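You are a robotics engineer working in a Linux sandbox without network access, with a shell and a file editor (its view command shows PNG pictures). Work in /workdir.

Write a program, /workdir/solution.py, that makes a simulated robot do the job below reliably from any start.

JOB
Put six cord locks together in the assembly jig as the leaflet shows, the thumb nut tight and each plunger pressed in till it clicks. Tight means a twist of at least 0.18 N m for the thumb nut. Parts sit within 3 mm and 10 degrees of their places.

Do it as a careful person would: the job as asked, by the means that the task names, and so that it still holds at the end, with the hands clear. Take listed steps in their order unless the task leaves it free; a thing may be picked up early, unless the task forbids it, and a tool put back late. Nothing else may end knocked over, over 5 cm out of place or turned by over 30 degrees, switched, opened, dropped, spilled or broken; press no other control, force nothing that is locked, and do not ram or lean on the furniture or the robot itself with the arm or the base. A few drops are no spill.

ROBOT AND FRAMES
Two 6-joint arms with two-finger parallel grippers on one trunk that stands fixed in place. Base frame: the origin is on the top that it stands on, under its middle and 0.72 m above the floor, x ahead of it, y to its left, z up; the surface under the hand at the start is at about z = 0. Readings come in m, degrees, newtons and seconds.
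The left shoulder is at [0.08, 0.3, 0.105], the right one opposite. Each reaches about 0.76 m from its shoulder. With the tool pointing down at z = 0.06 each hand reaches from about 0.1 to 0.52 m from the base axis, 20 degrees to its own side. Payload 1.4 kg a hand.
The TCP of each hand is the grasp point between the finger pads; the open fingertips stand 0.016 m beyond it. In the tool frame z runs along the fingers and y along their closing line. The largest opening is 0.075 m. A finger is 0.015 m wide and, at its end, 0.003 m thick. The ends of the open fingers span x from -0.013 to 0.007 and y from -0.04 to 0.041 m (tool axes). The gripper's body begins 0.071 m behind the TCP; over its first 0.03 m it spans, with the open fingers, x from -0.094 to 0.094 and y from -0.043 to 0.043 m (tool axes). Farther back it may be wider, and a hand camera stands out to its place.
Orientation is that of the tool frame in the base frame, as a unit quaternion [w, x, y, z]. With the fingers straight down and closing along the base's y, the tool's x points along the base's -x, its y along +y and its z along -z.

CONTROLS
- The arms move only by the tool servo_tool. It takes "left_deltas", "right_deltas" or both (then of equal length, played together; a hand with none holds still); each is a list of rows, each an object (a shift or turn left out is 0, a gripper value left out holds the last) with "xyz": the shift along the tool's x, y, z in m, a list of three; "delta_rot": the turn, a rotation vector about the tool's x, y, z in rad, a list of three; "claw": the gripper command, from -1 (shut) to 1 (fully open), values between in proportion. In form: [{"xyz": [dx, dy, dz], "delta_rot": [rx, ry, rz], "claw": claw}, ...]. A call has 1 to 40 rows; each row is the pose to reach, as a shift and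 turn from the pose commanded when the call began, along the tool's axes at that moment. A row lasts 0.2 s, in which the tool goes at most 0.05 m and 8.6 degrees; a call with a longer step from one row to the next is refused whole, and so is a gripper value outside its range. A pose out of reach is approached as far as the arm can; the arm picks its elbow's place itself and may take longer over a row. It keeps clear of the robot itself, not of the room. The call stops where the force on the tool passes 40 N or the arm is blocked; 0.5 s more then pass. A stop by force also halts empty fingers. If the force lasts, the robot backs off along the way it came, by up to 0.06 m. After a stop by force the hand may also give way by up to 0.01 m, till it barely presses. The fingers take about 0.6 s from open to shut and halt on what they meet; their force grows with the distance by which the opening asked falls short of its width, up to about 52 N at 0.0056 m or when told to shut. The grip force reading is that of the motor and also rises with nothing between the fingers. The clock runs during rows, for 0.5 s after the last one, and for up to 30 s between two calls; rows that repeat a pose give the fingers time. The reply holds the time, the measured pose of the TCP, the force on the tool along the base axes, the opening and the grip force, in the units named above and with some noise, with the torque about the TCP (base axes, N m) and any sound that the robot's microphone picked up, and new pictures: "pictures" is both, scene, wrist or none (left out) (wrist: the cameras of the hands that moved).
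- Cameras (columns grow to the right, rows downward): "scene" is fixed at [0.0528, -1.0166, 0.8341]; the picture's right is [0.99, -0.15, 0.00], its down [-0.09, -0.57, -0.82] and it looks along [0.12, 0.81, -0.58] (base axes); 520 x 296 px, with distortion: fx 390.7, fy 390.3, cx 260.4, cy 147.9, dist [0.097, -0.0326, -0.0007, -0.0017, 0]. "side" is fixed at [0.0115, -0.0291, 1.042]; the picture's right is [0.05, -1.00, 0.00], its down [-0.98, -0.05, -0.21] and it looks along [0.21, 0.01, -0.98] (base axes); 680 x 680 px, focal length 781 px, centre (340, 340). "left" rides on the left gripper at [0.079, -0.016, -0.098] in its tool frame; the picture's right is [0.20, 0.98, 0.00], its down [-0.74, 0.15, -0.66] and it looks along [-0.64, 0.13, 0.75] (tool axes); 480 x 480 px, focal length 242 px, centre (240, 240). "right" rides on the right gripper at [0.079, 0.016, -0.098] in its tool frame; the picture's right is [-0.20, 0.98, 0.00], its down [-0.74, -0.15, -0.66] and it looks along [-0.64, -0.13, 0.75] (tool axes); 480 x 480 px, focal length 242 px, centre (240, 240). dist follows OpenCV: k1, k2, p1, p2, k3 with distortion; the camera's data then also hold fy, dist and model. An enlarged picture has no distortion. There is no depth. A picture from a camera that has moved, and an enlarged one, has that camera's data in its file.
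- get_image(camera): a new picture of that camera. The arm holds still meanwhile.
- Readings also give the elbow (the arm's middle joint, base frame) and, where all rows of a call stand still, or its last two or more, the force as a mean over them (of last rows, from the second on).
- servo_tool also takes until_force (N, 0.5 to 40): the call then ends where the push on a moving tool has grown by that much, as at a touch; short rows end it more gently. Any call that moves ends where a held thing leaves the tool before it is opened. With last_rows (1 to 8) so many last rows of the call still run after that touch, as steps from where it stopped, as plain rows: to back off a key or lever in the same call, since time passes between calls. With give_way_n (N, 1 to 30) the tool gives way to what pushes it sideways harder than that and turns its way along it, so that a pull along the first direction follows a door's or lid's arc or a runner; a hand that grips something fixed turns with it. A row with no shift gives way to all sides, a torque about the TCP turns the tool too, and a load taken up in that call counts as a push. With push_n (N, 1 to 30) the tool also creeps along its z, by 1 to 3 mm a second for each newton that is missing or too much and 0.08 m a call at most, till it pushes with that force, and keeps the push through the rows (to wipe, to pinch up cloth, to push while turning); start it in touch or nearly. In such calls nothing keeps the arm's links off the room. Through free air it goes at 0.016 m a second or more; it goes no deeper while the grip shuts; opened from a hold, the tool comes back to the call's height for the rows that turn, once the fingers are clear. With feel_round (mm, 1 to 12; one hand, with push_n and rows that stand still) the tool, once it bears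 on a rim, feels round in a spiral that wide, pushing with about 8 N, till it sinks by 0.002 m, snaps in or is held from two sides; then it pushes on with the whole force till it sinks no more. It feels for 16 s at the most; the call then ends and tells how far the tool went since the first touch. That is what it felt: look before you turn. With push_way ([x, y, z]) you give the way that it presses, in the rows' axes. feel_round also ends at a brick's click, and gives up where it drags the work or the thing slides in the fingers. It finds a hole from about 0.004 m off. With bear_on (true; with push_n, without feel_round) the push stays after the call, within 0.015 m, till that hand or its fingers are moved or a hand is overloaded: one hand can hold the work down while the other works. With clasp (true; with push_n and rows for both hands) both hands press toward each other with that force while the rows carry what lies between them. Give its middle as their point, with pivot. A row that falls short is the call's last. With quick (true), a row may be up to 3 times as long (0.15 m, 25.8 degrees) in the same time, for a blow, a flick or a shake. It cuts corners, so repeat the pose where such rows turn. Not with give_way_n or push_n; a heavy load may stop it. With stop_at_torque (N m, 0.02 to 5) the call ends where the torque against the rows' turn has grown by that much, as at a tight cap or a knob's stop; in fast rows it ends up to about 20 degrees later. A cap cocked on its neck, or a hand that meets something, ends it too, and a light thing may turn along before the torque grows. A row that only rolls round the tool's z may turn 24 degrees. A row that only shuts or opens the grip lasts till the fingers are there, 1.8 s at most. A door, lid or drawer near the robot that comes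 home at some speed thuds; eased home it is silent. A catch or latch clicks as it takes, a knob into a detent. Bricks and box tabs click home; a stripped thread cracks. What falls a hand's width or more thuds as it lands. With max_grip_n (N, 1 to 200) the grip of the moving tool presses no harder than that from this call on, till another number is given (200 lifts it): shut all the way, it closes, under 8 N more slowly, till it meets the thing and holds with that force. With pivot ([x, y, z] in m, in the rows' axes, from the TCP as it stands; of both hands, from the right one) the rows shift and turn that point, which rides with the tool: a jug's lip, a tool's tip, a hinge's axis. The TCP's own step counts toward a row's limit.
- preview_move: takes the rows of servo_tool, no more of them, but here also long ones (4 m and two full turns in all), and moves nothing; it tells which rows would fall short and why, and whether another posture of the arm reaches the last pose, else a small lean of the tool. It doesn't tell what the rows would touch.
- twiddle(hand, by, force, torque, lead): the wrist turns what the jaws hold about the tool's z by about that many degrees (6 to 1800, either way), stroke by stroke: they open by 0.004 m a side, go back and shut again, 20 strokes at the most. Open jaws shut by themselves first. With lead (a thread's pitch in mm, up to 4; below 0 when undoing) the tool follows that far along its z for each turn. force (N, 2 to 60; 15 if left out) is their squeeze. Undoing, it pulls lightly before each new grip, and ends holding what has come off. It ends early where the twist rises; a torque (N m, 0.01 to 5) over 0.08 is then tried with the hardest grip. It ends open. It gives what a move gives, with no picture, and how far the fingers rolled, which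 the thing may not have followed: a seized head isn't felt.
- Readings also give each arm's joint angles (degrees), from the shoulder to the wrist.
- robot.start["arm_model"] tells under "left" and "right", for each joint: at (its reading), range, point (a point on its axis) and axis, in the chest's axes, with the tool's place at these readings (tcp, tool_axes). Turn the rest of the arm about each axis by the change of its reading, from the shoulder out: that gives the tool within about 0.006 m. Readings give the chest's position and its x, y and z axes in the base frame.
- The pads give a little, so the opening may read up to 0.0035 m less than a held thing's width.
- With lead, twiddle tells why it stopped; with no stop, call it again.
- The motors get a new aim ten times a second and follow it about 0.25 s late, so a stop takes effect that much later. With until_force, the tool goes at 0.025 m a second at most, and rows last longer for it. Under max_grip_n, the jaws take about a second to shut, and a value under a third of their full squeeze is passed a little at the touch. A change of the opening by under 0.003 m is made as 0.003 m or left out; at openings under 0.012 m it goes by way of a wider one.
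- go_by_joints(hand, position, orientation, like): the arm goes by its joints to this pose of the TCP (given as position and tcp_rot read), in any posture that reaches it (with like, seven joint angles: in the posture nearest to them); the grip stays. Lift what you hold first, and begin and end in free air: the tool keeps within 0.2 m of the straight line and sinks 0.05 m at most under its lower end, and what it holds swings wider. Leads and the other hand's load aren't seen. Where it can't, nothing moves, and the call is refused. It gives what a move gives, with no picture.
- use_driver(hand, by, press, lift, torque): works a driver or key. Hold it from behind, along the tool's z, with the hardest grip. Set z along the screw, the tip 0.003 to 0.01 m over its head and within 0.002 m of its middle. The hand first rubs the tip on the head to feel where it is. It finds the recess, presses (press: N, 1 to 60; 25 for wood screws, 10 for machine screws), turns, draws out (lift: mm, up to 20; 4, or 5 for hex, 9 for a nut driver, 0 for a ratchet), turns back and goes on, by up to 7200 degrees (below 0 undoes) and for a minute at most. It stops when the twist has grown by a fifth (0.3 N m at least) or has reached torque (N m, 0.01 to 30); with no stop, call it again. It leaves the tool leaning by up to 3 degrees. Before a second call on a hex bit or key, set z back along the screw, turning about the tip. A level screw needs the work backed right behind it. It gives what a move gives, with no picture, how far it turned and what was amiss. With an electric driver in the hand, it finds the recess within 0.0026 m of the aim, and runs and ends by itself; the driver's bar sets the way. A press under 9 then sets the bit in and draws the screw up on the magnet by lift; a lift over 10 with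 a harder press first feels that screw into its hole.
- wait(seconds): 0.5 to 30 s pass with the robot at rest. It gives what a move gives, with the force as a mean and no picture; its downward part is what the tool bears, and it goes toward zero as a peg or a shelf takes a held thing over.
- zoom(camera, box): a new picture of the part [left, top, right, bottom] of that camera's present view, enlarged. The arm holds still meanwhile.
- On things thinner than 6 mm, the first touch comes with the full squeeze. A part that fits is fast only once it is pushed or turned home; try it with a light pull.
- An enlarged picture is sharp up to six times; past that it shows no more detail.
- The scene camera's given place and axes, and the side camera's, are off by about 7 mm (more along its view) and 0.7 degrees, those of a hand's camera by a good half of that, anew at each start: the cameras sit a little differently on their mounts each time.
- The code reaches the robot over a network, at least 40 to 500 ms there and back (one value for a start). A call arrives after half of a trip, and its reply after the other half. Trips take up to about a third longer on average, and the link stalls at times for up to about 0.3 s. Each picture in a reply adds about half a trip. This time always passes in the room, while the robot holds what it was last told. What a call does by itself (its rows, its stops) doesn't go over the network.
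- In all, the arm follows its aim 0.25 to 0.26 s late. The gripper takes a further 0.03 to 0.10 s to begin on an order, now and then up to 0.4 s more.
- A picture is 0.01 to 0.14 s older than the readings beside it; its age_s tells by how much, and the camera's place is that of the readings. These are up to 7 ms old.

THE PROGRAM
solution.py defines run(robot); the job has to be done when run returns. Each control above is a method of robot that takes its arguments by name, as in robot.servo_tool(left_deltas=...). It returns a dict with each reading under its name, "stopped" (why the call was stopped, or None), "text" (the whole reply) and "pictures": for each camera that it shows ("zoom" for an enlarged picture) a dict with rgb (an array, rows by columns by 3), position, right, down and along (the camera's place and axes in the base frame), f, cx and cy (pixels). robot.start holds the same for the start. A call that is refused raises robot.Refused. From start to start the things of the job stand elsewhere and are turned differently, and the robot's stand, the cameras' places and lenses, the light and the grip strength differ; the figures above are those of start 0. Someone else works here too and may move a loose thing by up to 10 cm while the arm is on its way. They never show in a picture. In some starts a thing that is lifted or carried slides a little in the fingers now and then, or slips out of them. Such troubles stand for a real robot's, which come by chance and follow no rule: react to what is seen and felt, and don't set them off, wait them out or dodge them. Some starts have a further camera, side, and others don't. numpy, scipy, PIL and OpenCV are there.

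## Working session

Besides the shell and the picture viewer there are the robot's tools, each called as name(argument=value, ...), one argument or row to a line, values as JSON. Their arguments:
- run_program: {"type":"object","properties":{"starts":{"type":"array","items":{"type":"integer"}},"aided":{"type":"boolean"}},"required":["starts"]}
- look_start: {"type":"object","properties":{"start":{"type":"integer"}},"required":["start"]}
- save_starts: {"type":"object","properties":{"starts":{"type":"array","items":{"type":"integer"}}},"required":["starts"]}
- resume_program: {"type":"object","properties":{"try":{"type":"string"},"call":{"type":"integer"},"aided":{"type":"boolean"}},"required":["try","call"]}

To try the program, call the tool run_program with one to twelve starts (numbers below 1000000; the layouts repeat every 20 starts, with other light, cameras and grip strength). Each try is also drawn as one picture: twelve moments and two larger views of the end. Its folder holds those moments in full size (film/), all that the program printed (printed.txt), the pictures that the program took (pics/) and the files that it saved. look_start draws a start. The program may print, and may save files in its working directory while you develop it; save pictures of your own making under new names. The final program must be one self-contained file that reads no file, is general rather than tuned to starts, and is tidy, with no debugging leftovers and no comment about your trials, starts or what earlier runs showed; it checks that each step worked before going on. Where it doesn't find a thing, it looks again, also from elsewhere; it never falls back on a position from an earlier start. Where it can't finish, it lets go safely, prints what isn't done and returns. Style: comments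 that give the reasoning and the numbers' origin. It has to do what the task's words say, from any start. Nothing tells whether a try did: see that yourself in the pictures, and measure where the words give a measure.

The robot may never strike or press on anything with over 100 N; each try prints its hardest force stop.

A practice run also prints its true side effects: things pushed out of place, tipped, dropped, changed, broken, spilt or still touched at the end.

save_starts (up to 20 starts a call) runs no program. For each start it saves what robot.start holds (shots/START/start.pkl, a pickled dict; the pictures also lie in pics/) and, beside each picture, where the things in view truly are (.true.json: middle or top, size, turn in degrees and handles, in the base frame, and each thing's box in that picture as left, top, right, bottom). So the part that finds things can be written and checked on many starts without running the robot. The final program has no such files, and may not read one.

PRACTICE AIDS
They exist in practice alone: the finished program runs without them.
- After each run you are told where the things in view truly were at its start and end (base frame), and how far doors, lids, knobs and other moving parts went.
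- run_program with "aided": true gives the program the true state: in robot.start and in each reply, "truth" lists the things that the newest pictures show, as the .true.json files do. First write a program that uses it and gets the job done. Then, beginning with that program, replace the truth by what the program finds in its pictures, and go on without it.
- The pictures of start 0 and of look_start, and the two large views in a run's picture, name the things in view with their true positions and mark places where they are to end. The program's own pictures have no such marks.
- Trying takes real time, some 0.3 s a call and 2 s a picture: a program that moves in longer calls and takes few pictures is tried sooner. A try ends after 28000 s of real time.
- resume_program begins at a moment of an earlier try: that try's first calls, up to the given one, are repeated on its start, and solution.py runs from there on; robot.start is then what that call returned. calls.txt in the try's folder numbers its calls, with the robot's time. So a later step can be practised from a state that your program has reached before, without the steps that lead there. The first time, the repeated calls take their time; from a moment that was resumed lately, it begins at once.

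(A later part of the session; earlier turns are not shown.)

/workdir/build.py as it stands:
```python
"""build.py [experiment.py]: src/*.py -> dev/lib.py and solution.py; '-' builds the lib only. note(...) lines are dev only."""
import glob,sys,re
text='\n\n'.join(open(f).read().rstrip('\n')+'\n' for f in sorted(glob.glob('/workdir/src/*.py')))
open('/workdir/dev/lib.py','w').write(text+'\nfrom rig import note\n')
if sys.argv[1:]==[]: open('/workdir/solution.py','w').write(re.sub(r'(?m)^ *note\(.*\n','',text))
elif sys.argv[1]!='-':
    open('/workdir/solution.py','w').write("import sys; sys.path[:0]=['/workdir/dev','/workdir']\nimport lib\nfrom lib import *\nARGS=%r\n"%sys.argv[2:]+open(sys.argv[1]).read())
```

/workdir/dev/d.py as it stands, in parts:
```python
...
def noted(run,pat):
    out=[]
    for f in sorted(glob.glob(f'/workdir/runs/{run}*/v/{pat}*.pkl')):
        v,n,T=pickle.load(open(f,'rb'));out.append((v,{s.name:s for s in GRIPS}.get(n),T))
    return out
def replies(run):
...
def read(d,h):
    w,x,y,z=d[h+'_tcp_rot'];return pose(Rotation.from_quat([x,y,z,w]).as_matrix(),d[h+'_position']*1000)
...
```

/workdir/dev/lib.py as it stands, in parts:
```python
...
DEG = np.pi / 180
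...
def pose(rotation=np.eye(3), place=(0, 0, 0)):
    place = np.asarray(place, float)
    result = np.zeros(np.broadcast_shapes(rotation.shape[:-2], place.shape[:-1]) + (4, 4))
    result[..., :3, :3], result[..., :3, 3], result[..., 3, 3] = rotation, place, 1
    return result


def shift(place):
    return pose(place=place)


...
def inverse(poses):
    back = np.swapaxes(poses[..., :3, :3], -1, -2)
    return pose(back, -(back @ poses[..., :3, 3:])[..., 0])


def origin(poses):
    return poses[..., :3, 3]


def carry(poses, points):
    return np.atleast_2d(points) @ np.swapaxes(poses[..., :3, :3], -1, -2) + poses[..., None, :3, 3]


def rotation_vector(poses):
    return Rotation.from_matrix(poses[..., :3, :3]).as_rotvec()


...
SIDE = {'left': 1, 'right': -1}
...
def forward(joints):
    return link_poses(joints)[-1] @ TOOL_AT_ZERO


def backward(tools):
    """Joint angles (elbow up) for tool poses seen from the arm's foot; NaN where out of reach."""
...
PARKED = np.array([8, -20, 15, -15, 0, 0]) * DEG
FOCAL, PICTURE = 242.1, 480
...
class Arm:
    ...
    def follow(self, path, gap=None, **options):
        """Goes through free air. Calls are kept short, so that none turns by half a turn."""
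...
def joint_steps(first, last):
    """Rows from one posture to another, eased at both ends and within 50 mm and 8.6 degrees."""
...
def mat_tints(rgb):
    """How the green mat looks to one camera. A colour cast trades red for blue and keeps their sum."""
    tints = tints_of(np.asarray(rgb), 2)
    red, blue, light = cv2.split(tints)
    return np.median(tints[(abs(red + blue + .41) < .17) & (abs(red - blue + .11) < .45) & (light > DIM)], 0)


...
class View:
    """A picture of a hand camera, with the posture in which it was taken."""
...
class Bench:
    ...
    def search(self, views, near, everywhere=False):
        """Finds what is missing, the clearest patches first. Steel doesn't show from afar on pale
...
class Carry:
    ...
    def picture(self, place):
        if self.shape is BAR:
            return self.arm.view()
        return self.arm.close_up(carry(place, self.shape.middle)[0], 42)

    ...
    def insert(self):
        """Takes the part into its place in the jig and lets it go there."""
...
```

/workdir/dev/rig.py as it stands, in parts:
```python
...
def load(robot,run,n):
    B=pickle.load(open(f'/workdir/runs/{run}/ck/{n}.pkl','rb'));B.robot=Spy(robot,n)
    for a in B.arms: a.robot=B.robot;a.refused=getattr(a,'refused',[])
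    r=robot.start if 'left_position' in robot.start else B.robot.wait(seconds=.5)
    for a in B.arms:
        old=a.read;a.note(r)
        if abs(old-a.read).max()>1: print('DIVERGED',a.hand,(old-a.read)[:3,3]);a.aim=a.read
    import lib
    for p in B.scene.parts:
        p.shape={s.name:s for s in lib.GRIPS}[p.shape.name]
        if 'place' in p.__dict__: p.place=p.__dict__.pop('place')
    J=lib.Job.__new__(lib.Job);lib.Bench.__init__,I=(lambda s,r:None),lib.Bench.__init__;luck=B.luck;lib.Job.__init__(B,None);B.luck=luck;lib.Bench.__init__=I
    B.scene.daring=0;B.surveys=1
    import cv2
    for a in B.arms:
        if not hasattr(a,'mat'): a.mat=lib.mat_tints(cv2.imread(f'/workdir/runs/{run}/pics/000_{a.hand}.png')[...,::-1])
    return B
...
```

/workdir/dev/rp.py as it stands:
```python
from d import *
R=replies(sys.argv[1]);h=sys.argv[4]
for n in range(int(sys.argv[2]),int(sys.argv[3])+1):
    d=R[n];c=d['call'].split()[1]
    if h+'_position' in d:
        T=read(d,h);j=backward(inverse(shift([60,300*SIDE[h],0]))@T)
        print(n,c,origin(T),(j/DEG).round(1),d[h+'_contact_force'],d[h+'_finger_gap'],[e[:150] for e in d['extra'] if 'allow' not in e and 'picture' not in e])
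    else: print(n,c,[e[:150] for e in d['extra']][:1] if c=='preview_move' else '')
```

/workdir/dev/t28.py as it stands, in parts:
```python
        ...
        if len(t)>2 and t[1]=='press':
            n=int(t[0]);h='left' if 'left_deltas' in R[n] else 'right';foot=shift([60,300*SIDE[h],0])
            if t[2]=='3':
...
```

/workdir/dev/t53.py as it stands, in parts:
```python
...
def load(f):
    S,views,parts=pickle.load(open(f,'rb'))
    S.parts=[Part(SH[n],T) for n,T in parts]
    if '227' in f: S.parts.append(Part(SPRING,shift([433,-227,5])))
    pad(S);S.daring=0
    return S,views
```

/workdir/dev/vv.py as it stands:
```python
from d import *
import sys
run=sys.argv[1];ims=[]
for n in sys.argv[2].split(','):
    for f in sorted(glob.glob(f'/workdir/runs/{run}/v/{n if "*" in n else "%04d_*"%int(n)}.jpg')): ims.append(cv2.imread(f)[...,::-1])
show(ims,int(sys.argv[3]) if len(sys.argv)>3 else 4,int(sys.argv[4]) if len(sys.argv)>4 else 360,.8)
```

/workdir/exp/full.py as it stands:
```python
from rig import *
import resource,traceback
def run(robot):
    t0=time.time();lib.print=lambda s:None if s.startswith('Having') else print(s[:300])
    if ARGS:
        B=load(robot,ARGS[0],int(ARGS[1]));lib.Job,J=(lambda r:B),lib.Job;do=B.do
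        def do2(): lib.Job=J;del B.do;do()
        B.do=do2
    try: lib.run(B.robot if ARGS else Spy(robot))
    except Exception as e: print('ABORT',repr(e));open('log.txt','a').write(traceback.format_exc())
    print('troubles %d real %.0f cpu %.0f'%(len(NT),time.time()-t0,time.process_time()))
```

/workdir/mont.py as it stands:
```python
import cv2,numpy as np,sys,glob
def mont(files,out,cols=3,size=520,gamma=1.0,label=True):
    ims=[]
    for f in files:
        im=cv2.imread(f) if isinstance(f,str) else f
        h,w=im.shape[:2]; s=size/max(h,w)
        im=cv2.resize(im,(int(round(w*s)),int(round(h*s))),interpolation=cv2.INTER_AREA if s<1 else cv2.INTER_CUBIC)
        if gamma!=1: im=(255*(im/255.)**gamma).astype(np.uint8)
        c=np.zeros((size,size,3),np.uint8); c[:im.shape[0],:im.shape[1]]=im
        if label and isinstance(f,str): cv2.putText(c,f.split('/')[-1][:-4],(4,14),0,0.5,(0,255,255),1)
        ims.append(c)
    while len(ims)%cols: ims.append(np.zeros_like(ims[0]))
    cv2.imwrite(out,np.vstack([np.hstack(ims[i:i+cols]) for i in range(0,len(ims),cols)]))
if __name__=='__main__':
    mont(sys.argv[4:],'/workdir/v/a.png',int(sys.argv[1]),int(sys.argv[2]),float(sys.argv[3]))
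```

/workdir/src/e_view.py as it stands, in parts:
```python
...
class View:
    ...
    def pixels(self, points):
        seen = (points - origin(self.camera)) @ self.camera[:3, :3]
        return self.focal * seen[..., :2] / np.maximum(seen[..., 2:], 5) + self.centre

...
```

```bash
cd /workdir/dev && python3 vv.py 050_start3014 '493,497,504,524,528,533' 3 480; python3 rp.py 050_start3014 490 496 right;  python3 rp.py 050_start3014 500 505 right; python3 rp.py 050_start3014 522 527 right; sed -n '/^def refine(/,/^def settled/p' ../src/h_parts.py; grep -n "NUT" ../src/g_shapes.py
```

```text
490 servo_tool [ 138.2 -142.6   24.5] [ 64.4  -6.9  44.5 -37.8  -1.6  -2.7] [-0.4 -1.9 -0.8] 0.039 []
491 preview_move ['every row is in reach']
492 servo_tool [ 138.2 -142.6   24.5] [ 64.4  -6.9  44.5 -37.8  -1.6  -2.7] [-1.8 -2.6  0.3] 0.039 []
493 zoom 
494 servo_tool [ 138.2 -142.6   24.9] [ 64.5  -6.7  44.4 -37.6  -1.7  -2.6] [-0.4 -0.5  0.3] 0.0245 []
495 servo_tool [ 138.8 -142.4   46. ] [ 64.4  -8.5  40.7 -32.2  -1.7  -2.5] [-0.8 -1.6 -2.7] 0.0245 []
496 servo_tool [272.4  23.2  87.8] [ 60.8  34.7 -22.2 -12.8  -1.8  31. ] [-4.4 -6.8 -2.2] 0.0245 []
500 get_image 
501 servo_tool [273.3  21.1  73.5] [ 60.4  34.1 -18.1 -16.5  -1.3  31.3] [0.9 1.8 0.3] 0.0245 []
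502 get_image 
503 servo_tool [273.4  23.7  63.2] [ 60.6  34.7 -16.7 -18.6  -1.3  31.4] [1.6 3.9 1.4] 0.0245 []
504 zoom 
505 servo_tool [274.1  24.5  85.1] [ 60.4  34.9 -22.  -13.4  -0.9  31.9] [-2.3 -1.9 -2.5] 0.0245 []
522 servo_tool [ 138.6 -141.9   28.8] [ 61.8  -7.5  43.9 -36.6  -2.  -14.8] [1.9 0.4 1.5] 0.038 []
523 servo_tool [ 138.3 -142.5   24.7] [ 61.8  -7.2  44.7 -37.7  -2.  -14.8] [ 0.  -0.9  1.7] 0.038 []
524 zoom 
525 servo_tool [ 138.6 -142.7   24.8] [ 61.6  -7.1  44.6 -37.6  -1.8 -14.4] [-0.7  0.9  0. ] 0.0249 []
526 servo_tool [ 139.3 -143.7   45.6] [ 61.3  -9.1  41.3 -32.2  -1.8 -14.2] [-0.1 -0.8 -2.1] 0.0249 []
527 servo_tool [272.4  22.9  85.8] [ 60.8  34.1 -20.8 -14.   -1.8  31.3] [-2.1 -4.4 -1.4] 0.0249 []
def refine(view, shape, place, spread, doubt, axes=np.eye(3)):
    """Moves a pose till the part's edges lie on the picture's. The spread tells how far it may
    turn about the axes (degrees). Returns the share of edges that fit, and the pose."""
    middle = carry(place, shape.middle)[0]
    pivot, scale = pose(axes, middle), view.scale(middle)
    local, sight = inverse(pivot) @ place, unit(middle - origin(view.camera))
    weighted = sight * [1, 1, doubt ** 2]
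    sideways = np.eye(3) - np.outer(sight, weighted) / (weighted @ sight) * (shape is not BAR)

    def changed(six):
        return shift(sideways @ six[3:]) @ pivot @ nudge(six * [1, 1, 1, 0, 0, 0]) @ local

    red, blue, light = view.tints(1)
    tints = np.dstack([red, blue, light])
    outside = np.hypot(red, blue - .4) + light / 2      # rises from navy to all that lies around
    if shape is NUT:
        outside = blue - red
    elif shape is BAR:
        outside = (view.rgb[..., 0].astype(np.float32) - view.rgb[..., 2]) / 200
    clear, change = view.open_part(.8), np.zeros(6)
    for reach in np.geomspace(max(1.2 * scale, 8), max(.3 * scale, 2), 5):
        points, normals, outer = shape.edges(view, place)
        pixels = view.pixels(carry(place, points))
        offsets, rise = steepest_rise(outside, pixels, normals, reach)
        offsets += .15 * scale * (shape is not BAR)     # a round part's rim mirrors what is behind it
        if not outer.all():
            face = np.median(sample(tints, pixels + .8 * scale * normals)[~outer], 0)
            # The nut's bore mirrors any colour; in a ball only what is darker than its face is a hole.
            unlike = length(tints - face) if shape is NUT else np.maximum(face[2] - light, -.1)
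            inner = steepest_rise(np.exp(-unlike), pixels, normals, reach)
            offsets, rise = np.where(outer, (offsets, rise), inner)
        seen, shown = pixels + offsets[:, None] * normals, sample(clear, pixels) == 1
        good = shown & (rise > .02)

        def misfits(six):
            pixels = view.pixels(carry(changed(six), points))
            return ((pixels - seen) * normals).sum(1)[good] / (reach / 3)

        change = solve(misfits, change, np.zeros(6), np.r_[np.multiply(spread, DEG), 5, 5, 5])
        place = changed(change)
    return (abs(misfits(change)) < 2).sum() / max(shown.sum(), 30), place


def laid_down(shape, turns, point, floor):
    """The part in these orientations with its middle over the point, resting on that floor."""
    lowest = (turns[:, 2, :3] @ shape.points.T).min(1)
    return shift(np.c_[point[:2] - carry(turns, shape.middle)[:, 0, :2], floor - lowest]) @ turns


def refine_any_spin(view, shape, place, *limits):
    """A plunger's head hides most of its stem, so its spin is tried all round."""
    spins = np.arange(-80, 90, 20) if shape is PLUNGER else np.zeros(1)
    fits = [refine(view, shape, start, *limits) for start in place @ turn(Z, spins * DEG)]
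    return fits[np.argmax([share for share, _ in fits] - abs(spins) ** .3 / 50)]


def settled(view, shape, place, doubt):
114:NUT = Shape('thumb nut',        # from the face of its hub
121:PLACES = {BALL: POCKETS, BAR: [0], NUT: [0], SPRING: POCKETS, PLUNGER: POCKETS}
```

View /workdir/v/a.png

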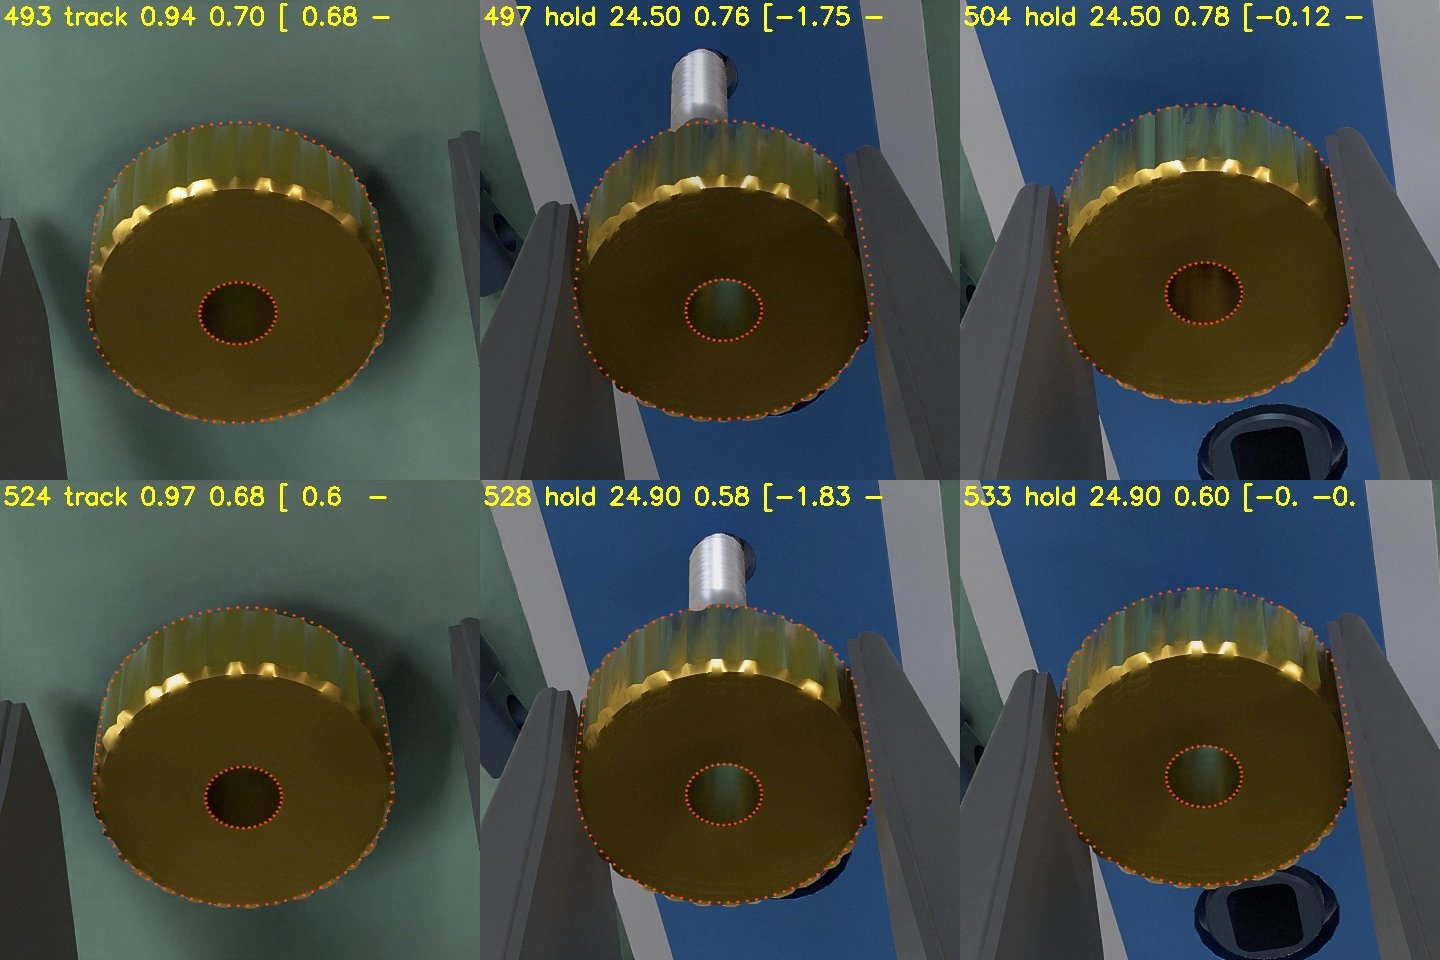

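```bash
cd /workdir/dev && cat > t67.py <<'EOF'
from d import *
for n in sys.argv[2:]:
    for v,S,T in noted(sys.argv[1],'%04d'%int(n)):
        H=inverse(v.tool)@T
        print(n,v.pixels(carry(T,S.middle)),v.centre,v.focal,carry(H,S.middle),H[:3,2],carry(inverse(v.camera)@T,S.middle),(inverse(v.tool)@v.camera)[:3,3])
EOF
python3 t67.py 050_start3014 480 493 497 504 524 528 533; sed -n '/^def settled/,/^def /p' ../src/h_parts.py; sed -n '/^class View/,/def tints/p' ../src/e_view.py; sed -n 112,121p ../src/g_shapes.py
```

```text
480 [[249.64 262.14]] [227.5 575.5] 1452.5 [[-0.18  0.12 38.03]] [-0.    0.01 -1.  ] [[  2.28 -32.29 149.66]] [ 71.96  11.72 -96.53]
493 [[235.77 260.91]] [215.5 425.5] 1452.5 [[-1.48 -0.76 13.05]] [-0.  0. -1.] [[  1.84 -14.92 131.65]] [ 71.96  11.72 -96.53]
497 [[241.33 258.44]] [215.5 425.5] 1452.5 [[-1.92 -0.31 13.96]] [-0.  0. -1.] [[  2.36 -15.25 132.57]] [ 71.96  11.72 -96.53]
504 [[241.43 241.54]] [215.5 407.5] 1452.5 [[-2.04 -0.33 13.95]] [ 0.  0. -1.] [[  2.37 -15.15 132.64]] [ 71.96  11.72 -96.53]
524 [[241.75 265.15]] [221.5 431.5] 1452.5 [[-1.68 -0.79 13.65]] [-0. -0. -1.] [[  1.84 -15.14 132.24]] [ 71.96  11.72 -96.53]
528 [[241.99 262.89]] [215.5 431.5] 1452.5 [[-2.18 -0.29 14.58]] [-0. -0. -1.] [[  2.43 -15.46 133.2 ]] [ 71.96  11.72 -96.53]
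533 [[241.98 244.92]] [215.5 413.5] 1452.5 [[-2.19 -0.29 14.58]] [-0. -0. -1.] [[  2.43 -15.46 133.2 ]] [ 71.96  11.72 -96.53]
def settled(view, shape, place, doubt):
    """Refines the pose of a part that rests on something level."""
    if shape is SPRING:     # it has no clean outline
        return .7, place
    if shape is BALL:
        share, place = refine(view, shape, place, [10, 10, 20], doubt)
        up = max((place[:3, 2], place[:3, 1], -place[:3, 1]), key=lambda axis: axis[2])
        if up[2] < np.cos(10 * DEG):
            return share, place
        # It stands on its foot or lies on a flat.
        place = turn(unit(np.cross(up, Z)), np.arccos(min(up[2], 1)), origin(place)) @ place
    fit = refine_any_spin if abs(place[2, 2]) > .9 else refine
    return fit(view, shape, place, [.01, .01, .01 if shape is NUT else 20], doubt)


def recognise(view, point, floor, shapes, reach, credible):
class View:
    """A picture of a hand camera, with the posture in which it was taken."""

    def __init__(self, arm, picture):
        self.arm, self.gap, self.mat = arm, arm.gap, arm.mat
        self.rgb = np.ascontiguousarray(picture['rgb'], np.uint8)
        self.focal, self.centre = picture['f'], np.array([picture['cx'], picture['cy']]) - .5
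        axes = Rotation.from_matrix(np.c_[picture['right'], picture['down'], picture['along']])
        given = pose(axes.as_matrix(), np.array(picture['position']) * 1000)
        self.joints = backward(inverse(arm.foot) @ given @ inverse(arm.given_mount))
        self.place()

    def place(self, yaw_play=0):
        self.tool = self.arm.tool_at(self.joints + np.r_[yaw_play, np.zeros(5)])
        self.camera = self.tool @ self.arm.mount()

    def pixels(self, points):
        seen = (points - origin(self.camera)) @ self.camera[:3, :3]
        return self.focal * seen[..., :2] / np.maximum(seen[..., 2:], 5) + self.centre

    def scale(self, points):
        """Pixels per mm at these points."""
        return self.focal / np.maximum((points - origin(self.camera)) @ self.camera[:3, 2], 5)

    def normals(self, points, tangents):
        """In the picture: to the right of the way along an edge, outward for anticlockwise rims."""
        along = unit(self.pixels(points + tangents * .1) - self.pixels(points))
        return np.stack([-along[..., 1], along[..., 0]], -1)

    def open_part(self, margin):
        """1 where the picture shows the room, 0 within so many mm of the camera's own hand."""
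        mask = np.zeros(self.rgb.shape[:2], np.uint8)
        mask[3:-3, 3:-3] = 1
        balls = np.vstack([fingers(self.gap), palm() + [0, 0, 0, 2]])
        centres = carry(self.tool, balls[:, :3])
        sight = unit(centres - origin(self.camera))
        across = unit(np.cross(sight, self.camera[:3, 0]))
        angles = np.arange(12)[:, None, None] * 30 * DEG
        rims = np.cos(angles) * across + np.sin(angles) * np.cross(sight, across)
        for outline in self.pixels(centres + rims * (balls[:, 3:] + margin)).swapaxes(0, 1):
            cv2.fillConvexPoly(mask, outline.round().astype(np.int32), 0)
        return mask

    def tints(self, sigma=.7):
                 turned_part((6.35, STEM), (6.35, 19.6), (4.9, 20.5), (1, PLUNGER_LENGTH))], [])
SPRING = Shape('spring', [turned_part((3.5, -5), (3.5, 5))], [])
NUT = Shape('thumb nut',        # from the face of its hub
            [turned_part((8, 0), (8, 6)), turned_part((13, 6), (13, 15.3), (12.3, 16))],
            [circle(3.3, 16)])
BAR = Plate('keeper bar',       # from the middle of its top
            [np.vstack([loop(18, 138, .1, z, 312) for z in (0, -BAR_HEIGHT)])],
            [circle(8.5, 0, 24) + y * Y for y in POCKETS] + [circle(3.3, 0, 12) + y * Y for y in (0, *PINS)])
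# The leaflet's order, and where along the jig the parts of each kind go.
PLACES = {BALL: POCKETS, BAR: [0], NUT: [0], SPRING: POCKETS, PLUNGER: POCKETS}
```

```bash
cd /workdir/dev && cat > t68.py <<'EOF'
from d import *
import json,os
for run in sorted(glob.glob('/workdir/runs/050*')+glob.glob('/workdir/runs/049*')):
    r=run.split('/')[-1];R=replies(r);D={'left':[],'right':[]}
    for f in sorted(glob.glob(run+'/v/*_hold.pkl')):
        n=int(os.path.basename(f)[:4]);v=pickle.load(open(f,'rb'))[0]
        k=n
        while 'left_position' not in R[k] or 'servo' not in R[k]['call']: k-=1
        h='left' if 'left_deltas' in R[k]['call'] else 'right'
        E=inverse(read(R[k],h))@shift([60,300*SIDE[h],0])@forward(v.joints)
        D[h].append(np.r_[origin(E),rotation_vector(E)/DEG])
    print(r,*[f'{np.median(D[h],0)} {np.std(D[h],0)[:3]}' for h in D])
EOF
python3 t68.py
```

```text
049_start30106 [ 0.01  0.21 -0.07 -0.03 -0.02 -0.07] [0.16 0.22 0.19] [-0.08  0.13  0.03  0.01 -0.02 -0.08] [0.14 0.14 0.2 ]
049_start41227 [-0.05  0.03 -0.02 -0.   -0.01  0.  ] [0.18 0.17 0.19] [-0.03 -0.06  0.06  0.02  0.04  0.  ] [0.23 0.18 0.21]
049_start63471 [ 0.04  0.05  0.1  -0.02  0.05  0.06] [0.14 0.21 0.15] [-0.12 -0.22 -0.04  0.06 -0.04  0.05] [0.16 0.12 0.17]
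049_start85613 [ 0.01  0.19  0.01 -0.06  0.02 -0.06] [0.11 0.23 0.15] [-0.07 -0.09 -0.    0.05 -0.01 -0.07] [0.18 0.12 0.18]
050_start3000 [ 0.1   0.06  0.03 -0.    0.01  0.  ] [0.16 0.16 0.13] [ 0.05  0.01 -0.01  0.01  0.01  0.  ] [0.22 0.19 0.17]
050_start3001 [-0.14 -0.1  -0.09  0.   -0.06 -0.01] [0.18 0.16 0.21] [ 0.09  0.03  0.03 -0.01  0.02 -0.01] [0.15 0.13 0.25]
050_start3002 [ 0.12 -0.07  0.04  0.03  0.05  0.01] [0.19 0.25 0.17] [-0.03  0.   -0.08  0.   -0.06 -0.  ] [0.16 0.21 0.17]
050_start3003 [-0.04  0.06 -0.11  0.05 -0.01 -0.11] [0.24 0.14 0.21] [-0.04  0.14  0.01 -0.02 -0.05 -0.07] [0.14 0.22 0.11]
050_start3004 [-0.2  -0.25 -0.17  0.09 -0.09  0.03] [0.22 0.16 0.22] [ 0.2  -0.01  0.05 -0.1   0.1   0.06] [0.15 0.18 0.16]
050_start3005 [-0.01 -0.02 -0.1  -0.   -0.02  0.01] [0.17 0.18 0.16] [ 0.02 -0.02 -0.05  0.01  0.   -0.  ] [0.13 0.13 0.16]
050_start3008 [-0.15 -0.09 -0.02 -0.05 -0.06  0.12] [0.22 0.11 0.21] [ 0.15 -0.35  0.04  0.06  0.05  0.11] [0.23 0.2  0.13]
050_start3009 [-0.07 -0.04 -0.07 -0.02 -0.02  0.01] [0.16 0.14 0.18] [-0.02 -0.15  0.02  0.03  0.04 -0.01] [0.16 0.11 0.18]
050_start3014 [ 0.11  0.02  0.14 -0.03  0.11 -0.01] [0.29 0.32 0.22] [ 1.26  0.13  1.1   0.01 -0.09  0.03] [0.21 0.27 0.26]
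050_start3016 [-0.2   0.1  -0.16 -0.12 -0.09  0.02] [0.24 0.14 0.18] [ 0.21 -0.17  0.18  0.1   0.08 -0.01] [0.16 0.24 0.17]
050_start3018 [-0.16  0.07 -0.08 -0.04 -0.05  0.01] [0.15 0.17 0.16] [ 0.09  0.1   0.05  0.02  0.06 -0.  ] [0.17 0.21 0.16]
050_start74592 [ 0.04 -0.14  0.08 -0.01  0.01  0.06] [0.17 0.16 0.19] [-0.01 -0.15 -0.03  0.   -0.05  0.06] [0.16 0.2  0.17]
```

```bash
cd /workdir/dev && cat > t69.py <<'EOF'
from d import *
for f in sorted(glob.glob('/workdir/shots/*/start.pkl')):
    d=pickle.load(open(f,'rb'));s=f.split('/')[-2]
    for h,k in SIDE.items():
        p=d['pictures'][h];G=pose(Rotation.from_matrix(np.c_[p['right'],p['down'],p['along']]).as_matrix(),np.array(p['position'])*1000)
        d[h+'_position']=np.array(d[h+'_position'])
        axes = [[.2029 * k, -.7386, -.6429], [.9792, .153 * k, .1332 * k], [0, -.6566, .7543]]
        E=inverse(pose(Rotation.from_matrix(axes).as_matrix(),{'left': [78.6, -16.6, -97.7], 'right': [78.45, 15.95, -99.3]}[h]))@inverse(read(d,h))@G
        s+=f" {origin(E)} {rotation_vector(E)/DEG} {p['f']:.1f} {p['cx']} {p['cy']} {p['rgb'].shape[0]} {p.get('dist','')}"
    print(s)
EOF
python3 t69.py; cat ../runs/050_start3014/pics/000_right.json ../runs/050_start3016/pics/000_right.json; echo; cat ../runs/0[45]*/pics/000_{left,right}.json | grep -o '"f": [^}]*"age' | sort | uniq -c
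```

```text
0 [-0.36  0.06  0.07] [0.01 0.07 0.06] 242.1 240.0 240.0 480  [-0.3  -0.01  0.13] [ 0.05  0.04 -0.03] 242.1 240.0 240.0 480 
1 [-0.11  0.21  0.27] [0.   0.02 0.03] 242.1 240.0 240.0 480  [-0.15  0.08 -0.34] [-0.04  0.06 -0.01] 242.1 240.0 240.0 480 
10 [-0.08  0.12  0.23] [ 0.02  0.13 -0.  ] 242.1 240.0 240.0 480  [-0.06  0.1  -0.11] [ 0.05  0.11 -0.07] 242.1 240.0 240.0 480 
1000 [-0.44 -0.09  0.07] [0.06 0.07 0.04] 242.1 240.0 240.0 480  [ 0.07 -0.1  -0.04] [ 0.12 -0.03 -0.11] 242.1 240.0 240.0 480 
11 [-0.28  0.06 -0.18] [-0.05  0.04 -0.1 ] 242.1 240.0 240.0 480  [ 0.17  0.19 -0.05] [-0.1  -0.04 -0.12] 242.1 240.0 240.0 480 
12 [ 0.01 -0.2  -0.13] [-0.    0.    0.06] 242.1 240.0 240.0 480  [ 0.04  0.07 -0.17] [ 0.02 -0.02  0.05] 242.1 240.0 240.0 480 
123460 [-0.16  0.22 -0.06] [0.08 0.07 0.08] 242.1 240.0 240.0 480  [ 0.19 -0.11  0.09] [ 0.12 -0.02 -0.08] 242.1 240.0 240.0 480 
13 [ 0.27  0.04 -0.03] [ 0.09 -0.09  0.02] 242.1 240.0 240.0 480  [-0.07  0.01 -0.01] [-0.03 -0.04 -0.08] 242.1 240.0 240.0 480 
14 [ 0.05  0.12 -0.02] [0.07 0.04 0.1 ] 242.1 240.0 240.0 480  [-0.12 -0.03 -0.06] [0.04 0.03 0.04] 242.1 240.0 240.0 480 
15 [-0.   -0.11 -0.09] [-0.1   0.05  0.01] 242.1 240.0 240.0 480  [ 0.13 -0.33 -0.09] [-0.14  0.09 -0.01] 242.1 240.0 240.0 480 
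16 [-0.03 -0.07  0.02] [0.02 0.04 0.12] 242.1 240.0 240.0 480  [-0.03 -0.15  0.05] [ 0.06 -0.02  0.12] 242.1 240.0 240.0 480 
17 [0.11 0.28 0.12] [-0.    0.07  0.02] 242.1 240.0 240.0 480  [-0.38  0.03 -0.1 ] [ 0.04  0.07 -0.1 ] 242.1 240.0 240.0 480 
18 [0.05 0.05 0.06] [-0.04 -0.03  0.03] 242.1 240.0 240.0 480  [0.35 0.32 0.01] [ 0.01 -0.07 -0.08] 242.1 240.0 240.0 480 
19 [-0.03 -0.14  0.1 ] [ 0.01 -0.03  0.01] 242.1 240.0 240.0 480  [-0.15 -0.11 -0.11] [ 0.1  -0.03 -0.04] 242.1 240.0 240.0 480 
2 [0.05 0.37 1.98] [-0.02  0.03  0.06] 242.1 240.0 240.0 480  [0.07 0.09 0.19] [-0.1   0.04  0.08] 242.1 240.0 240.0 480 
20 [-0.34 -0.01  0.  ] [-0.06 -0.03  0.06] 242.1 240.0 240.0 480  [-0.14 -0.06 -0.17] [ 0.02 -0.03  0.03] 242.1 240.0 240.0 480 
21 [ 0.01 -0.13 -0.22] [-0.01  0.05  0.05] 242.1 240.0 240.0 480  [-0.32  0.19 -0.25] [ 0.11  0.07 -0.02] 242.1 240.0 240.0 480 
3 [-0.27  0.14  0.03] [-0.1   0.02  0.05] 242.1 240.0 240.0 480  [ 0.17  0.01 -0.19] [ 0.07 -0.02  0.02] 242.1 240.0 240.0 480 
4 [-0.16  0.06  0.12] [ 0.1  -0.05 -0.07] 242.1 240.0 240.0 480  [0.08 0.27 0.32] [ 0.01 -0.04 -0.04] 242.1 240.0 240.0 480 
40 [-0.07  0.17  0.03] [-0.09 -0.02  0.03] 242.1 240.0 240.0 480  [ 0.15 -0.23 -0.06] [-0.07 -0.04 -0.  ] 242.1 240.0 240.0 480 
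5 [-0.13  0.13  0.54] [-0.11  0.02 -0.01] 242.1 240.0 240.0 480  [0.11 0.07 0.07] [-0.09 -0.06 -0.03] 242.1 240.0 240.0 480 
6 [-0.14  0.09 -0.05] [0.09 0.06 0.  ] 242.1 240.0 240.0 480  [-0.01 -0.05  0.08] [ 0.12 -0.   -0.07] 242.1 240.0 240.0 480 
7 [ 0.09 -0.21  0.07] [-0.05 -0.01  0.03] 242.1 240.0 240.0 480  [-0.2   0.14  0.34] [0.02 0.02 0.06] 242.1 240.0 240.0 480 
777781 [0.13 0.16 0.09] [ 0.02 -0.05 -0.11] 242.1 240.0 240.0 480  [-0.05  0.   -0.28] [-0.06 -0.01 -0.16] 242.1 240.0 240.0 480 
8 [-0.01 -0.09 -0.1 ] [ 0.09 -0.05 -0.16] 242.1 240.0 240.0 480  [ 0.05  0.18 -0.1 ] [ 0.05 -0.09 -0.17] 242.1 240.0 240.0 480 
9 [-0.17  0.21 -0.04] [-0.02  0.1  -0.06] 242.1 240.0 240.0 480  [ 0.07  0.02 -0.17] [-0.04  0.05 -0.06] 242.1 240.0 240.0 480 
{"position": [0.3181, -0.282, 0.2289], "right": [0.2036, 0.979, 0.0042], "down": [0.737, -0.1562, 0.6576], "along": [0.6445, -0.1308, -0.7534], "f": 242.1, "cx": 240.0, "cy": 240.0, "age_s": 0.043}{"position": [0.3197, -0.282, 0.2302], "right": [0.2061, 0.9786, 0.0006], "down": [0.7368, -0.1556, 0.658], "along": [0.6439, -0.1352, -0.7531], "f": 242.1, "cx": 240.0, "cy": 240.0, "age_s": 0.026}
    120 "f": 242.1, "cx": 240.0, "cy": 240.0, "age
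```

save_starts(
  starts=[3014,3034,63471,900001,900002,900003,900004,900005,900006,900007,900008,900009,900010,900011,900012,900013,900014,900015,900016,900017],
)

```text
shots/3014: start.pkl, pics/000_scene.true.json, pics/000_right.true.json, pics/000_left.true.json, pics/000_side.true.json
shots/3034: start.pkl, pics/000_scene.true.json, pics/000_right.true.json, pics/000_left.true.json, pics/000_side.true.json
shots/63471: start.pkl, pics/000_scene.true.json, pics/000_right.true.json, pics/000_left.true.json, pics/000_side.true.json
shots/900001: start.pkl, pics/000_scene.true.json, pics/000_right.true.json, pics/000_left.true.json, pics/000_side.true.json
shots/900002: start.pkl, pics/000_scene.true.json, pics/000_right.true.json, pics/000_left.true.json, pics/000_side.true.json
shots/900003: start.pkl, pics/000_scene.true.json, pics/000_right.true.json, pics/000_left.true.json, pics/000_side.true.json
shots/900004: start.pkl, pics/000_scene.true.json, pics/000_right.true.json, pics/000_left.true.json, pics/000_side.true.json
shots/900005: start.pkl, pics/000_scene.true.json, pics/000_right.true.json, pics/000_left.true.json, pics/000_side.true.json
shots/900006: start.pkl, pics/000_scene.true.json, pics/000_right.true.json, pics/000_left.true.json, pics/000_side.true.json
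shots/900007: start.pkl, pics/000_scene.true.json, pics/000_right.true.json, pics/000_left.true.json, pics/000_side.true.json
shots/900008: start.pkl, pics/000_scene.true.json, pics/000_right.true.json, pics/000_left.true.json, pics/000_side.true.json
shots/900009: start.pkl, pics/000_scene.true.json, pics/000_right.true.json, pics/000_left.true.json, pics/000_side.true.json
shots/900010: start.pkl, pics/000_scene.true.json, pics/000_right.true.json, pics/000_left.true.json, pics/000_side.true.json
shots/900011: start.pkl, pics/000_scene.true.json, pics/000_right.true.json, pics/000_left.true.json, pics/000_side.true.json
shots/900012: start.pkl, pics/000_scene.true.json, pics/000_right.true.json, pics/000_left.true.json, pics/000_side.true.json
shots/900013: start.pkl, pics/000_scene.true.json, pics/000_right.true.json, pics/000_left.true.json, pics/000_side.true.json
shots/900014: start.pkl, pics/000_scene.true.json, pics/000_right.true.json, pics/000_left.true.json, pics/000_side.true.json
shots/900015: start.pkl, pics/000_scene.true.json, pics/000_right.true.json, pics/000_left.true.json, pics/000_side.true.json
shots/900016: start.pkl, pics/000_scene.true.json, pics/000_right.true.json, pics/000_left.true.json, pics/000_side.true.json
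shots/900017: start.pkl, pics/000_scene.true.json, pics/000_right.true.json, pics/000_left.true.json, pics/000_side.true.json
```

```bash
cd /workdir && (cd dev; python3 t69.py | grep -E "^(30|9000|634)" | sed 's/242.1 240.0 240.0 480//g' | awk '{print}' | cut -c1-140); grep -n "FOCAL\|given_mount\|CAMERA_PLACES" src/*.py
```

```text
3014 [-0.12  0.01 -0.11] [-0.01  0.08  0.09]   [ 0.   -1.85 -0.45] [0.01 0.05 0.1 ]  
3034 [-0.16  0.16  0.02] [-0.02 -0.1  -0.01]   [-0.35 -0.03  0.07] [-0.08 -0.12  0.05]  
63471 [ 0.04 -0.16  0.02] [-0.11 -0.02  0.08]   [ 0.11 -0.2  -0.05] [-0.1  -0.08  0.05]  
900001 [ 0.36 -0.12  0.18] [-0.08  0.02  0.03]   [-0.03  0.01 -0.14] [ 0.03  0.07 -0.01]  
900002 [-0.1  -0.32  0.11] [-0.06 -0.13 -0.04]   [ 0.01 -0.15  0.02] [-0.09 -0.19 -0.05]  
900003 [-0.11 -0.2   0.01] [-0.06  0.04  0.1 ]   [-0.12  0.05 -0.15] [ 0.04 -0.01  0.09]  
900004 [ 0.1  -0.13 -0.05] [0.05 0.04 0.01]   [ 0.07 -0.18  0.06] [-0.05  0.01 -0.02]  
900005 [ 0.03 -0.26 -0.2 ] [-0.09 -0.01 -0.03]   [ 0.5  -0.06  0.09] [-0.06 -0.12 -0.04]  
900006 [-0.07  0.11  0.11] [0.   0.06 0.05]   [ 0.36 -0.05 -0.19] [ 0.04 -0.   -0.01]  
900007 [ 0.11 -0.15 -0.15] [-0.16  0.01 -0.08]   [-0.05  0.03  0.11] [-0.13  0.06 -0.  ]  
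900008 [ 0.03 -0.01  0.29] [-0.03  0.09 -0.04]   [-0.17 -0.19  0.24] [-0.03  0.01 -0.08]  
900009 [-0.24  0.1  -0.09] [ 0.04 -0.01  0.11]   [ 0.09  0.09 -0.1 ] [ 0.02 -0.14  0.04]  
900010 [-0.14  0.09 -0.06] [ 0.1  -0.    0.07]   [-0.1  -0.15 -0.12] [-0.03 -0.04 -0.02]  
900011 [-0.06 -0.11 -0.07] [-0.03  0.07 -0.05]   [ 0.31 -0.23 -0.08] [-0.15 -0.01 -0.03]  
900012 [0.16 0.29 0.03] [ 0.02  0.01 -0.  ]   [-0.48 -0.44 -0.36] [ 0.06 -0.03  0.01]  
900013 [0.05 0.47 0.34] [-0.06  0.11 -0.01]   [-0.09 -0.07 -0.07] [-0.12  0.17 -0.05]  
900014 [0.03 0.19 0.04] [ 0.03  0.02 -0.01]   [-0.16  0.07 -0.11] [0.01 0.   0.02]  
900015 [ 0.19 -0.15  0.02] [-0.15  0.05  0.11]   [-0.22 -0.06  0.01] [-0.14  0.1   0.11]  
900016 [-0.24  0.3  -0.32] [ 0.03  0.08 -0.  ]   [ 0.21 -0.03  0.15] [0.   0.04 0.01]  
900017 [ 0.05 -0.01  0.13] [0.1  0.05 0.06]   [ 0.03 -0.02 -0.01] [ 0.16  0.04 -0.03]  
src/d_arm.py:26:FOCAL, PICTURE = 242.1, 480
src/d_arm.py:27:CAMERA_PLACES = {'left': [78.6, -16.6, -97.7], 'right': [78.45, 15.95, -99.3]}    # as the pictures give them
src/d_arm.py:56:        self.given_mount = pose(Rotation.from_matrix(axes).as_matrix(), CAMERA_PLACES[hand])
src/d_arm.py:78:        return self.given_mount @ nudge((self.errors if errors is None else errors)[MOUNT])
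src/d_arm.py:207:        size = int(np.clip(across * FOCAL * length(np.array([x, y, z])) / z ** 2, PICTURE / 6, PICTURE))
src/d_arm.py:208:        left, top = np.clip(FOCAL * np.array([x, y]) / z + (PICTURE - size) / 2, 0, PICTURE - size)
src/e_view.py:75:        self.joints = backward(inverse(arm.foot) @ given @ inverse(arm.given_mount))
src/f_calib.py:184:                    marks += list((np.array([x, y]) / z - self.tips[arm, side]) * FOCAL)
src/f_calib.py:188:            pixels = FOCAL * seen[:, :2] / seen[:, 2:] + (PICTURE - 1) / 2
```

```bash
cd /workdir && cat > /tmp/e5.py <<'EOF'
import sys; sys.path.insert(0,'dev'); from ed import sub,cut
sub('d_','''FOCAL, PICTURE = 242.1, 480
CAMERA_PLACES = {'left': [78.6, -16.6, -97.7], 'right': [78.45, 15.95, -99.3]}    # as the pictures give them
''','''PICTURE = 480       # pixels along each side of a hand camera's picture


def camera_pose(picture):
    axes = Rotation.from_matrix(np.c_[picture['right'], picture['down'], picture['along']])
    return pose(axes.as_matrix(), np.array(picture['position']) * 1000)
''')
sub('d_','''        axes = [[.2029 * s, -.7386, -.6429], [.9792, .153 * s, .1332 * s], [0, -.6566, .7543]]
        self.given_mount = pose(Rotation.from_matrix(axes).as_matrix(), CAMERA_PLACES[hand])
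''','''        self.mounts = []                    # the camera's pose on the hand, by each reply with a picture
''')
sub('d_','''        self.mat = mat_tints(robot.start['pictures'][hand]['rgb'])
''','''        picture = robot.start['pictures'][hand]
        self.focal, self.mat = picture['f'], mat_tints(picture['rgb'])
''')
sub('d_','''        self.heard_click |= bool(re.search('heard:.*(snap|click)', text))
''','''        self.heard_click |= bool(re.search('heard:.*(snap|click)', text))
        if picture := reply.get('pictures', {}).get(self.hand):
            self.mounts.append(inverse(self.read) @ camera_pose(picture))
            mean = np.mean(self.mounts, 0)      # a single reading is rounded to about 0.2 mm
            self.given_mount = pose(Rotation.from_matrix(mean[:3, :3]).as_matrix(), origin(mean))
''')
sub('d_','across * FOCAL *','across * self.focal *')
sub('d_','np.clip(FOCAL * np','np.clip(self.focal * np')
sub('e_','''        axes = Rotation.from_matrix(np.c_[picture['right'], picture['down'], picture['along']])
        given = pose(axes.as_matrix(), np.array(picture['position']) * 1000)
        self.joints = backward(inverse(arm.foot) @ given @ inverse(arm.given_mount))
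        self.place()

    def place(self, yaw_play=0):
''','''        self.given = camera_pose(picture)
        self.place()

    def place(self, yaw_play=0):
        self.joints = backward(inverse(self.arm.foot) @ self.given @ inverse(self.arm.given_mount))
''')
sub('f_','self.tips[arm, side]) * FOCAL)','self.tips[arm, side]) * arm.focal)')
sub('f_','pixels = FOCAL * seen','pixels = focals * seen')
sub('f_','''        joints = np.array([view.joints for view in views])
''','''        joints = np.array([view.joints for view in views])
        focals = np.array([view.focal for view in views])[owner, None]
''')
sub('k_','''            arm.follow(joint_steps(arm.joints, PARKED * arm.mirror))
        return views''','''            arm.follow(joint_steps(arm.joints, PARKED * arm.mirror))
        for view in views:
            view.place()        # by the cameras' mounts as they are known now
        return views''')
EOF
python3 /tmp/e5.py && python3 build.py exp/full.py && cat >> dev/d.py <<'EOF'
Arm.focal=242.1
_place=View.place
def _pl(s,play=0):
    if not hasattr(s,'given'): s.given=s.arm.foot@forward(s.joints)@s.arm.given_mount
    _place(s,play)
View.place=_pl
EOF
for r in "050_start3000 270 345" "050_start3002 480 502" "050_start3003 670 692" "050_start3009 110 155" "050_start3009 1140 1165" "050_start74592 545 566"; do echo == $r; W=120 ./lg $r; done
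```

```text
== 050_start3000 270 345
315 rolled [92.41 42.55 10.38] 87.64 None
315 inspect [94. 44. 0.] 0.00 ('ball', ([92.28, 42.71, 10.39]), (87.0), np.float64(0.89))
315 TROUBLE no hand can get at the ball
315 move ball [92.28 42.71 10.39] 31.11 left False [-0.09 -1. 0.04]
322 track 0.77 0.65 [0.34 0.83 -0. ]
324 lag [1.45 0.52 -0.08]
325 track 0.77 0.60 [0.51 0.2 0.01]
327 lag [1.79 0.73 0.27]
328 track 0.78 0.63 [-0.12 0.02 -0. ]
330 lag [1.81 0.69 -0.49]
332 lag [1.82 0.43 -0.14]
333 track 0.73 0.36 [0.6 0.07 0.02]
333 down [-0.58 0.21 -0.36]
336 lag [2.38 0.48 0.67]
340 hold 20.50 0.80 [0.07 0.09 0.02] [0.29 0.92 -0.14]
341 lag [-0.84 0.15 -0.6 ]
342 lag [-0.3 -0.33 -0.41]
343 lag [-0.16 -0.62 -0.21]
344 lag [-0.44 -0.42 -0.31]
== 050_start3002 480 502
480 tight 76.41 0.33
481 tight 74.50 0.41
482 tight 72.14 0.36
484 lag [0.43 0.87 -0.68]
486 measure 0.68 [-0.1 0.08 -0.22] [0. -0. 0.]
489 measure 0.75 [0.13 0.58 -3.26] [-0. -0. 0.]
489 move spring [293.3 121.12 5. ] 23.89 left True [0. 0. 1.]
493 track 0.33 0.70 [2.26 -0.51 0.13]
494 lag [-0.35 0.79 1.23]
495 track 0.33 0.70 [2.53 -0.44 0.15]
496 lag [0.86 -0.18 -4.08]
497 lag [4.05 -1.95 -9.37]
498 lag [2.97 -1.53 2.22]
500 inspect [293.3 121.12 5. ] 0.00 ('spring', ([294.64, 121. , 5. ]), (0.0), 0.7)
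500 TROUBLE something is in the way of the left hand
500 move spring [294.64 121. 5. ] 18.89 left True [0. 0. 1.]
== 050_start3003 670 692
673 track 0.90 0.70 [0.66 -2.43 -0.25]
674 lag [1.18 -0.75 0.62]
675 track 0.90 0.70 [0.01 1.26 0.16]
676 lag [0.64 -1.42 -0.48]
677 track 0.88 0.70 [-0.89 0.09 -0.03]
678 lag [1.1 -0.22 2.09]
679 track 0.90 0.70 [0.33 0.66 0.1 ]
680 lag [0.97 -0.84 0.58]
681 lag [1.02 -0.74 -0.33]
682 lag [0.15 -0.63 -0.54]
683 lag [0.78 -0.3 0.25]
684 lag [1.26 -0.22 1.49]
685 lag [1.53 -0.09 2.28]
686 lag [1.41 -0.05 1.17]
687 track 0.84 0.70 [0.52 -0.75 -0.08]
687 down [-0.84 0.52 0.41]
690 lag [2.08 -0.36 1.55]
692 inspect [498.52 -38.47 7.07] 0.00 ('spring', ([499.51, -35.65, 5. ]), (0.0), 0.7)
692 TROUBLE the fingers don't have the spring
692 move spring [499.51 -35.65 5. ] 8.91 right True [0. 0. 1.]
== 050_start3009 110 155
110 lag [0.15 -0.01 -0.77]
111 track 0.81 0.91 [0.18 0.06 -0.01]
111 down [-0.32 -0.13 -0.37]
113 lag [0.08 -0.47 0.7 ]
116 hold 17.40 0.85 [-0.72 0.56 -0.12] [-0.09 6.58 -1.44]
117 lag [0.38 0.38 1.04]
118 lag [1.14 0.33 1.68]
119 line [-0.99 0.64 -0.56] [0.05 -0.17 -0.18]
120 lag [0.21 0.2 0.64]
121 line [0.71 -0.04 1.12] [-0.36 0.03 -0.08]
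122 lag [0.5 0.74 0.51]
123 line [-0.16 -0.47 0.58] [-0.11 0.33 -0.14]
125 hold 17.40 0.86 [-0.2 -0.04 -0.01] [0.19 -2.01 0.94]
125 at [0.67 0.55 -0.34] 1.20
127 lag [0.63 0.09 1.8 ]
130 measure 0.26 [-2.1 -0.58 1.66] [6.67 3.24 -7.6 ]
135 measure 0.38 [-0.03 -0.84 -0.61] [14.45 -13.29 11.91]
153 rolled [267.22 12.99 19.66] 34.18 None
153 inspect [271.07 15.7 19.37] 9 ('ball', ([267.16, 12.9 , 19.83]), (34.0), np.float64(0.91))
153 TROUBLE the ball hasn't stayed as it was put
153 move ball [267.16 12.9 19.83] 14.22 right False [0.38 -0.41 0.83]
== 050_start3009 1140 1165
1163 inspect [503. -122. 0.] 0.00 ('plunger', ([504.88, -118.89, 6.05]), (84.0), np.float64(0.89))
1163 TROUBLE the fingers don't have the plunger
1163 move plunger [504.88 -118.89 6.05] 22.17 right False [-0.99 -0. 0.1 ]
== 050_start74592 545 566
545 line [0.17 0.87 -0.03] [0.5 0.22 0.1 ]
546 lag [0.2 -0.67 -0.61]
547 line [0.4 0.53 -0.33] [0.32 0.11 0.12]
548 lag [0.97 -0.76 -0.24]
549 line [-0.41 0.25 -0.6 ] [0.15 0.07 0.1 ]
550 at [0.59 0.39 -1.39] -0.70
552 lag [0.12 -0.24 -0.29]
556 socket 0.33
556 move spring [243.47 123.9 3.5 ] 31.85 left False [-1. 0. 0.]
559 track 0.16 0.70 [-0.73 0.09 -0.01]
560 lag [0.63 0.92 0.09]
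561 track 0.11 0.70 [3.97 -5.95 -0.19]
562 lag [2.65 0.29 -7.36]
563 lag [1.16 0.46 1.23]
565 inspect [243.47 123.9 3.5 ] 0.00 ('spring', ([242.65, 124.74, 3.5 ]), (89.0), 0.7)
565 TROUBLE something is in the way of the left hand
565 move spring [251.76 216.54 5. ] 4.59 left True [0. 0. 1.]
```

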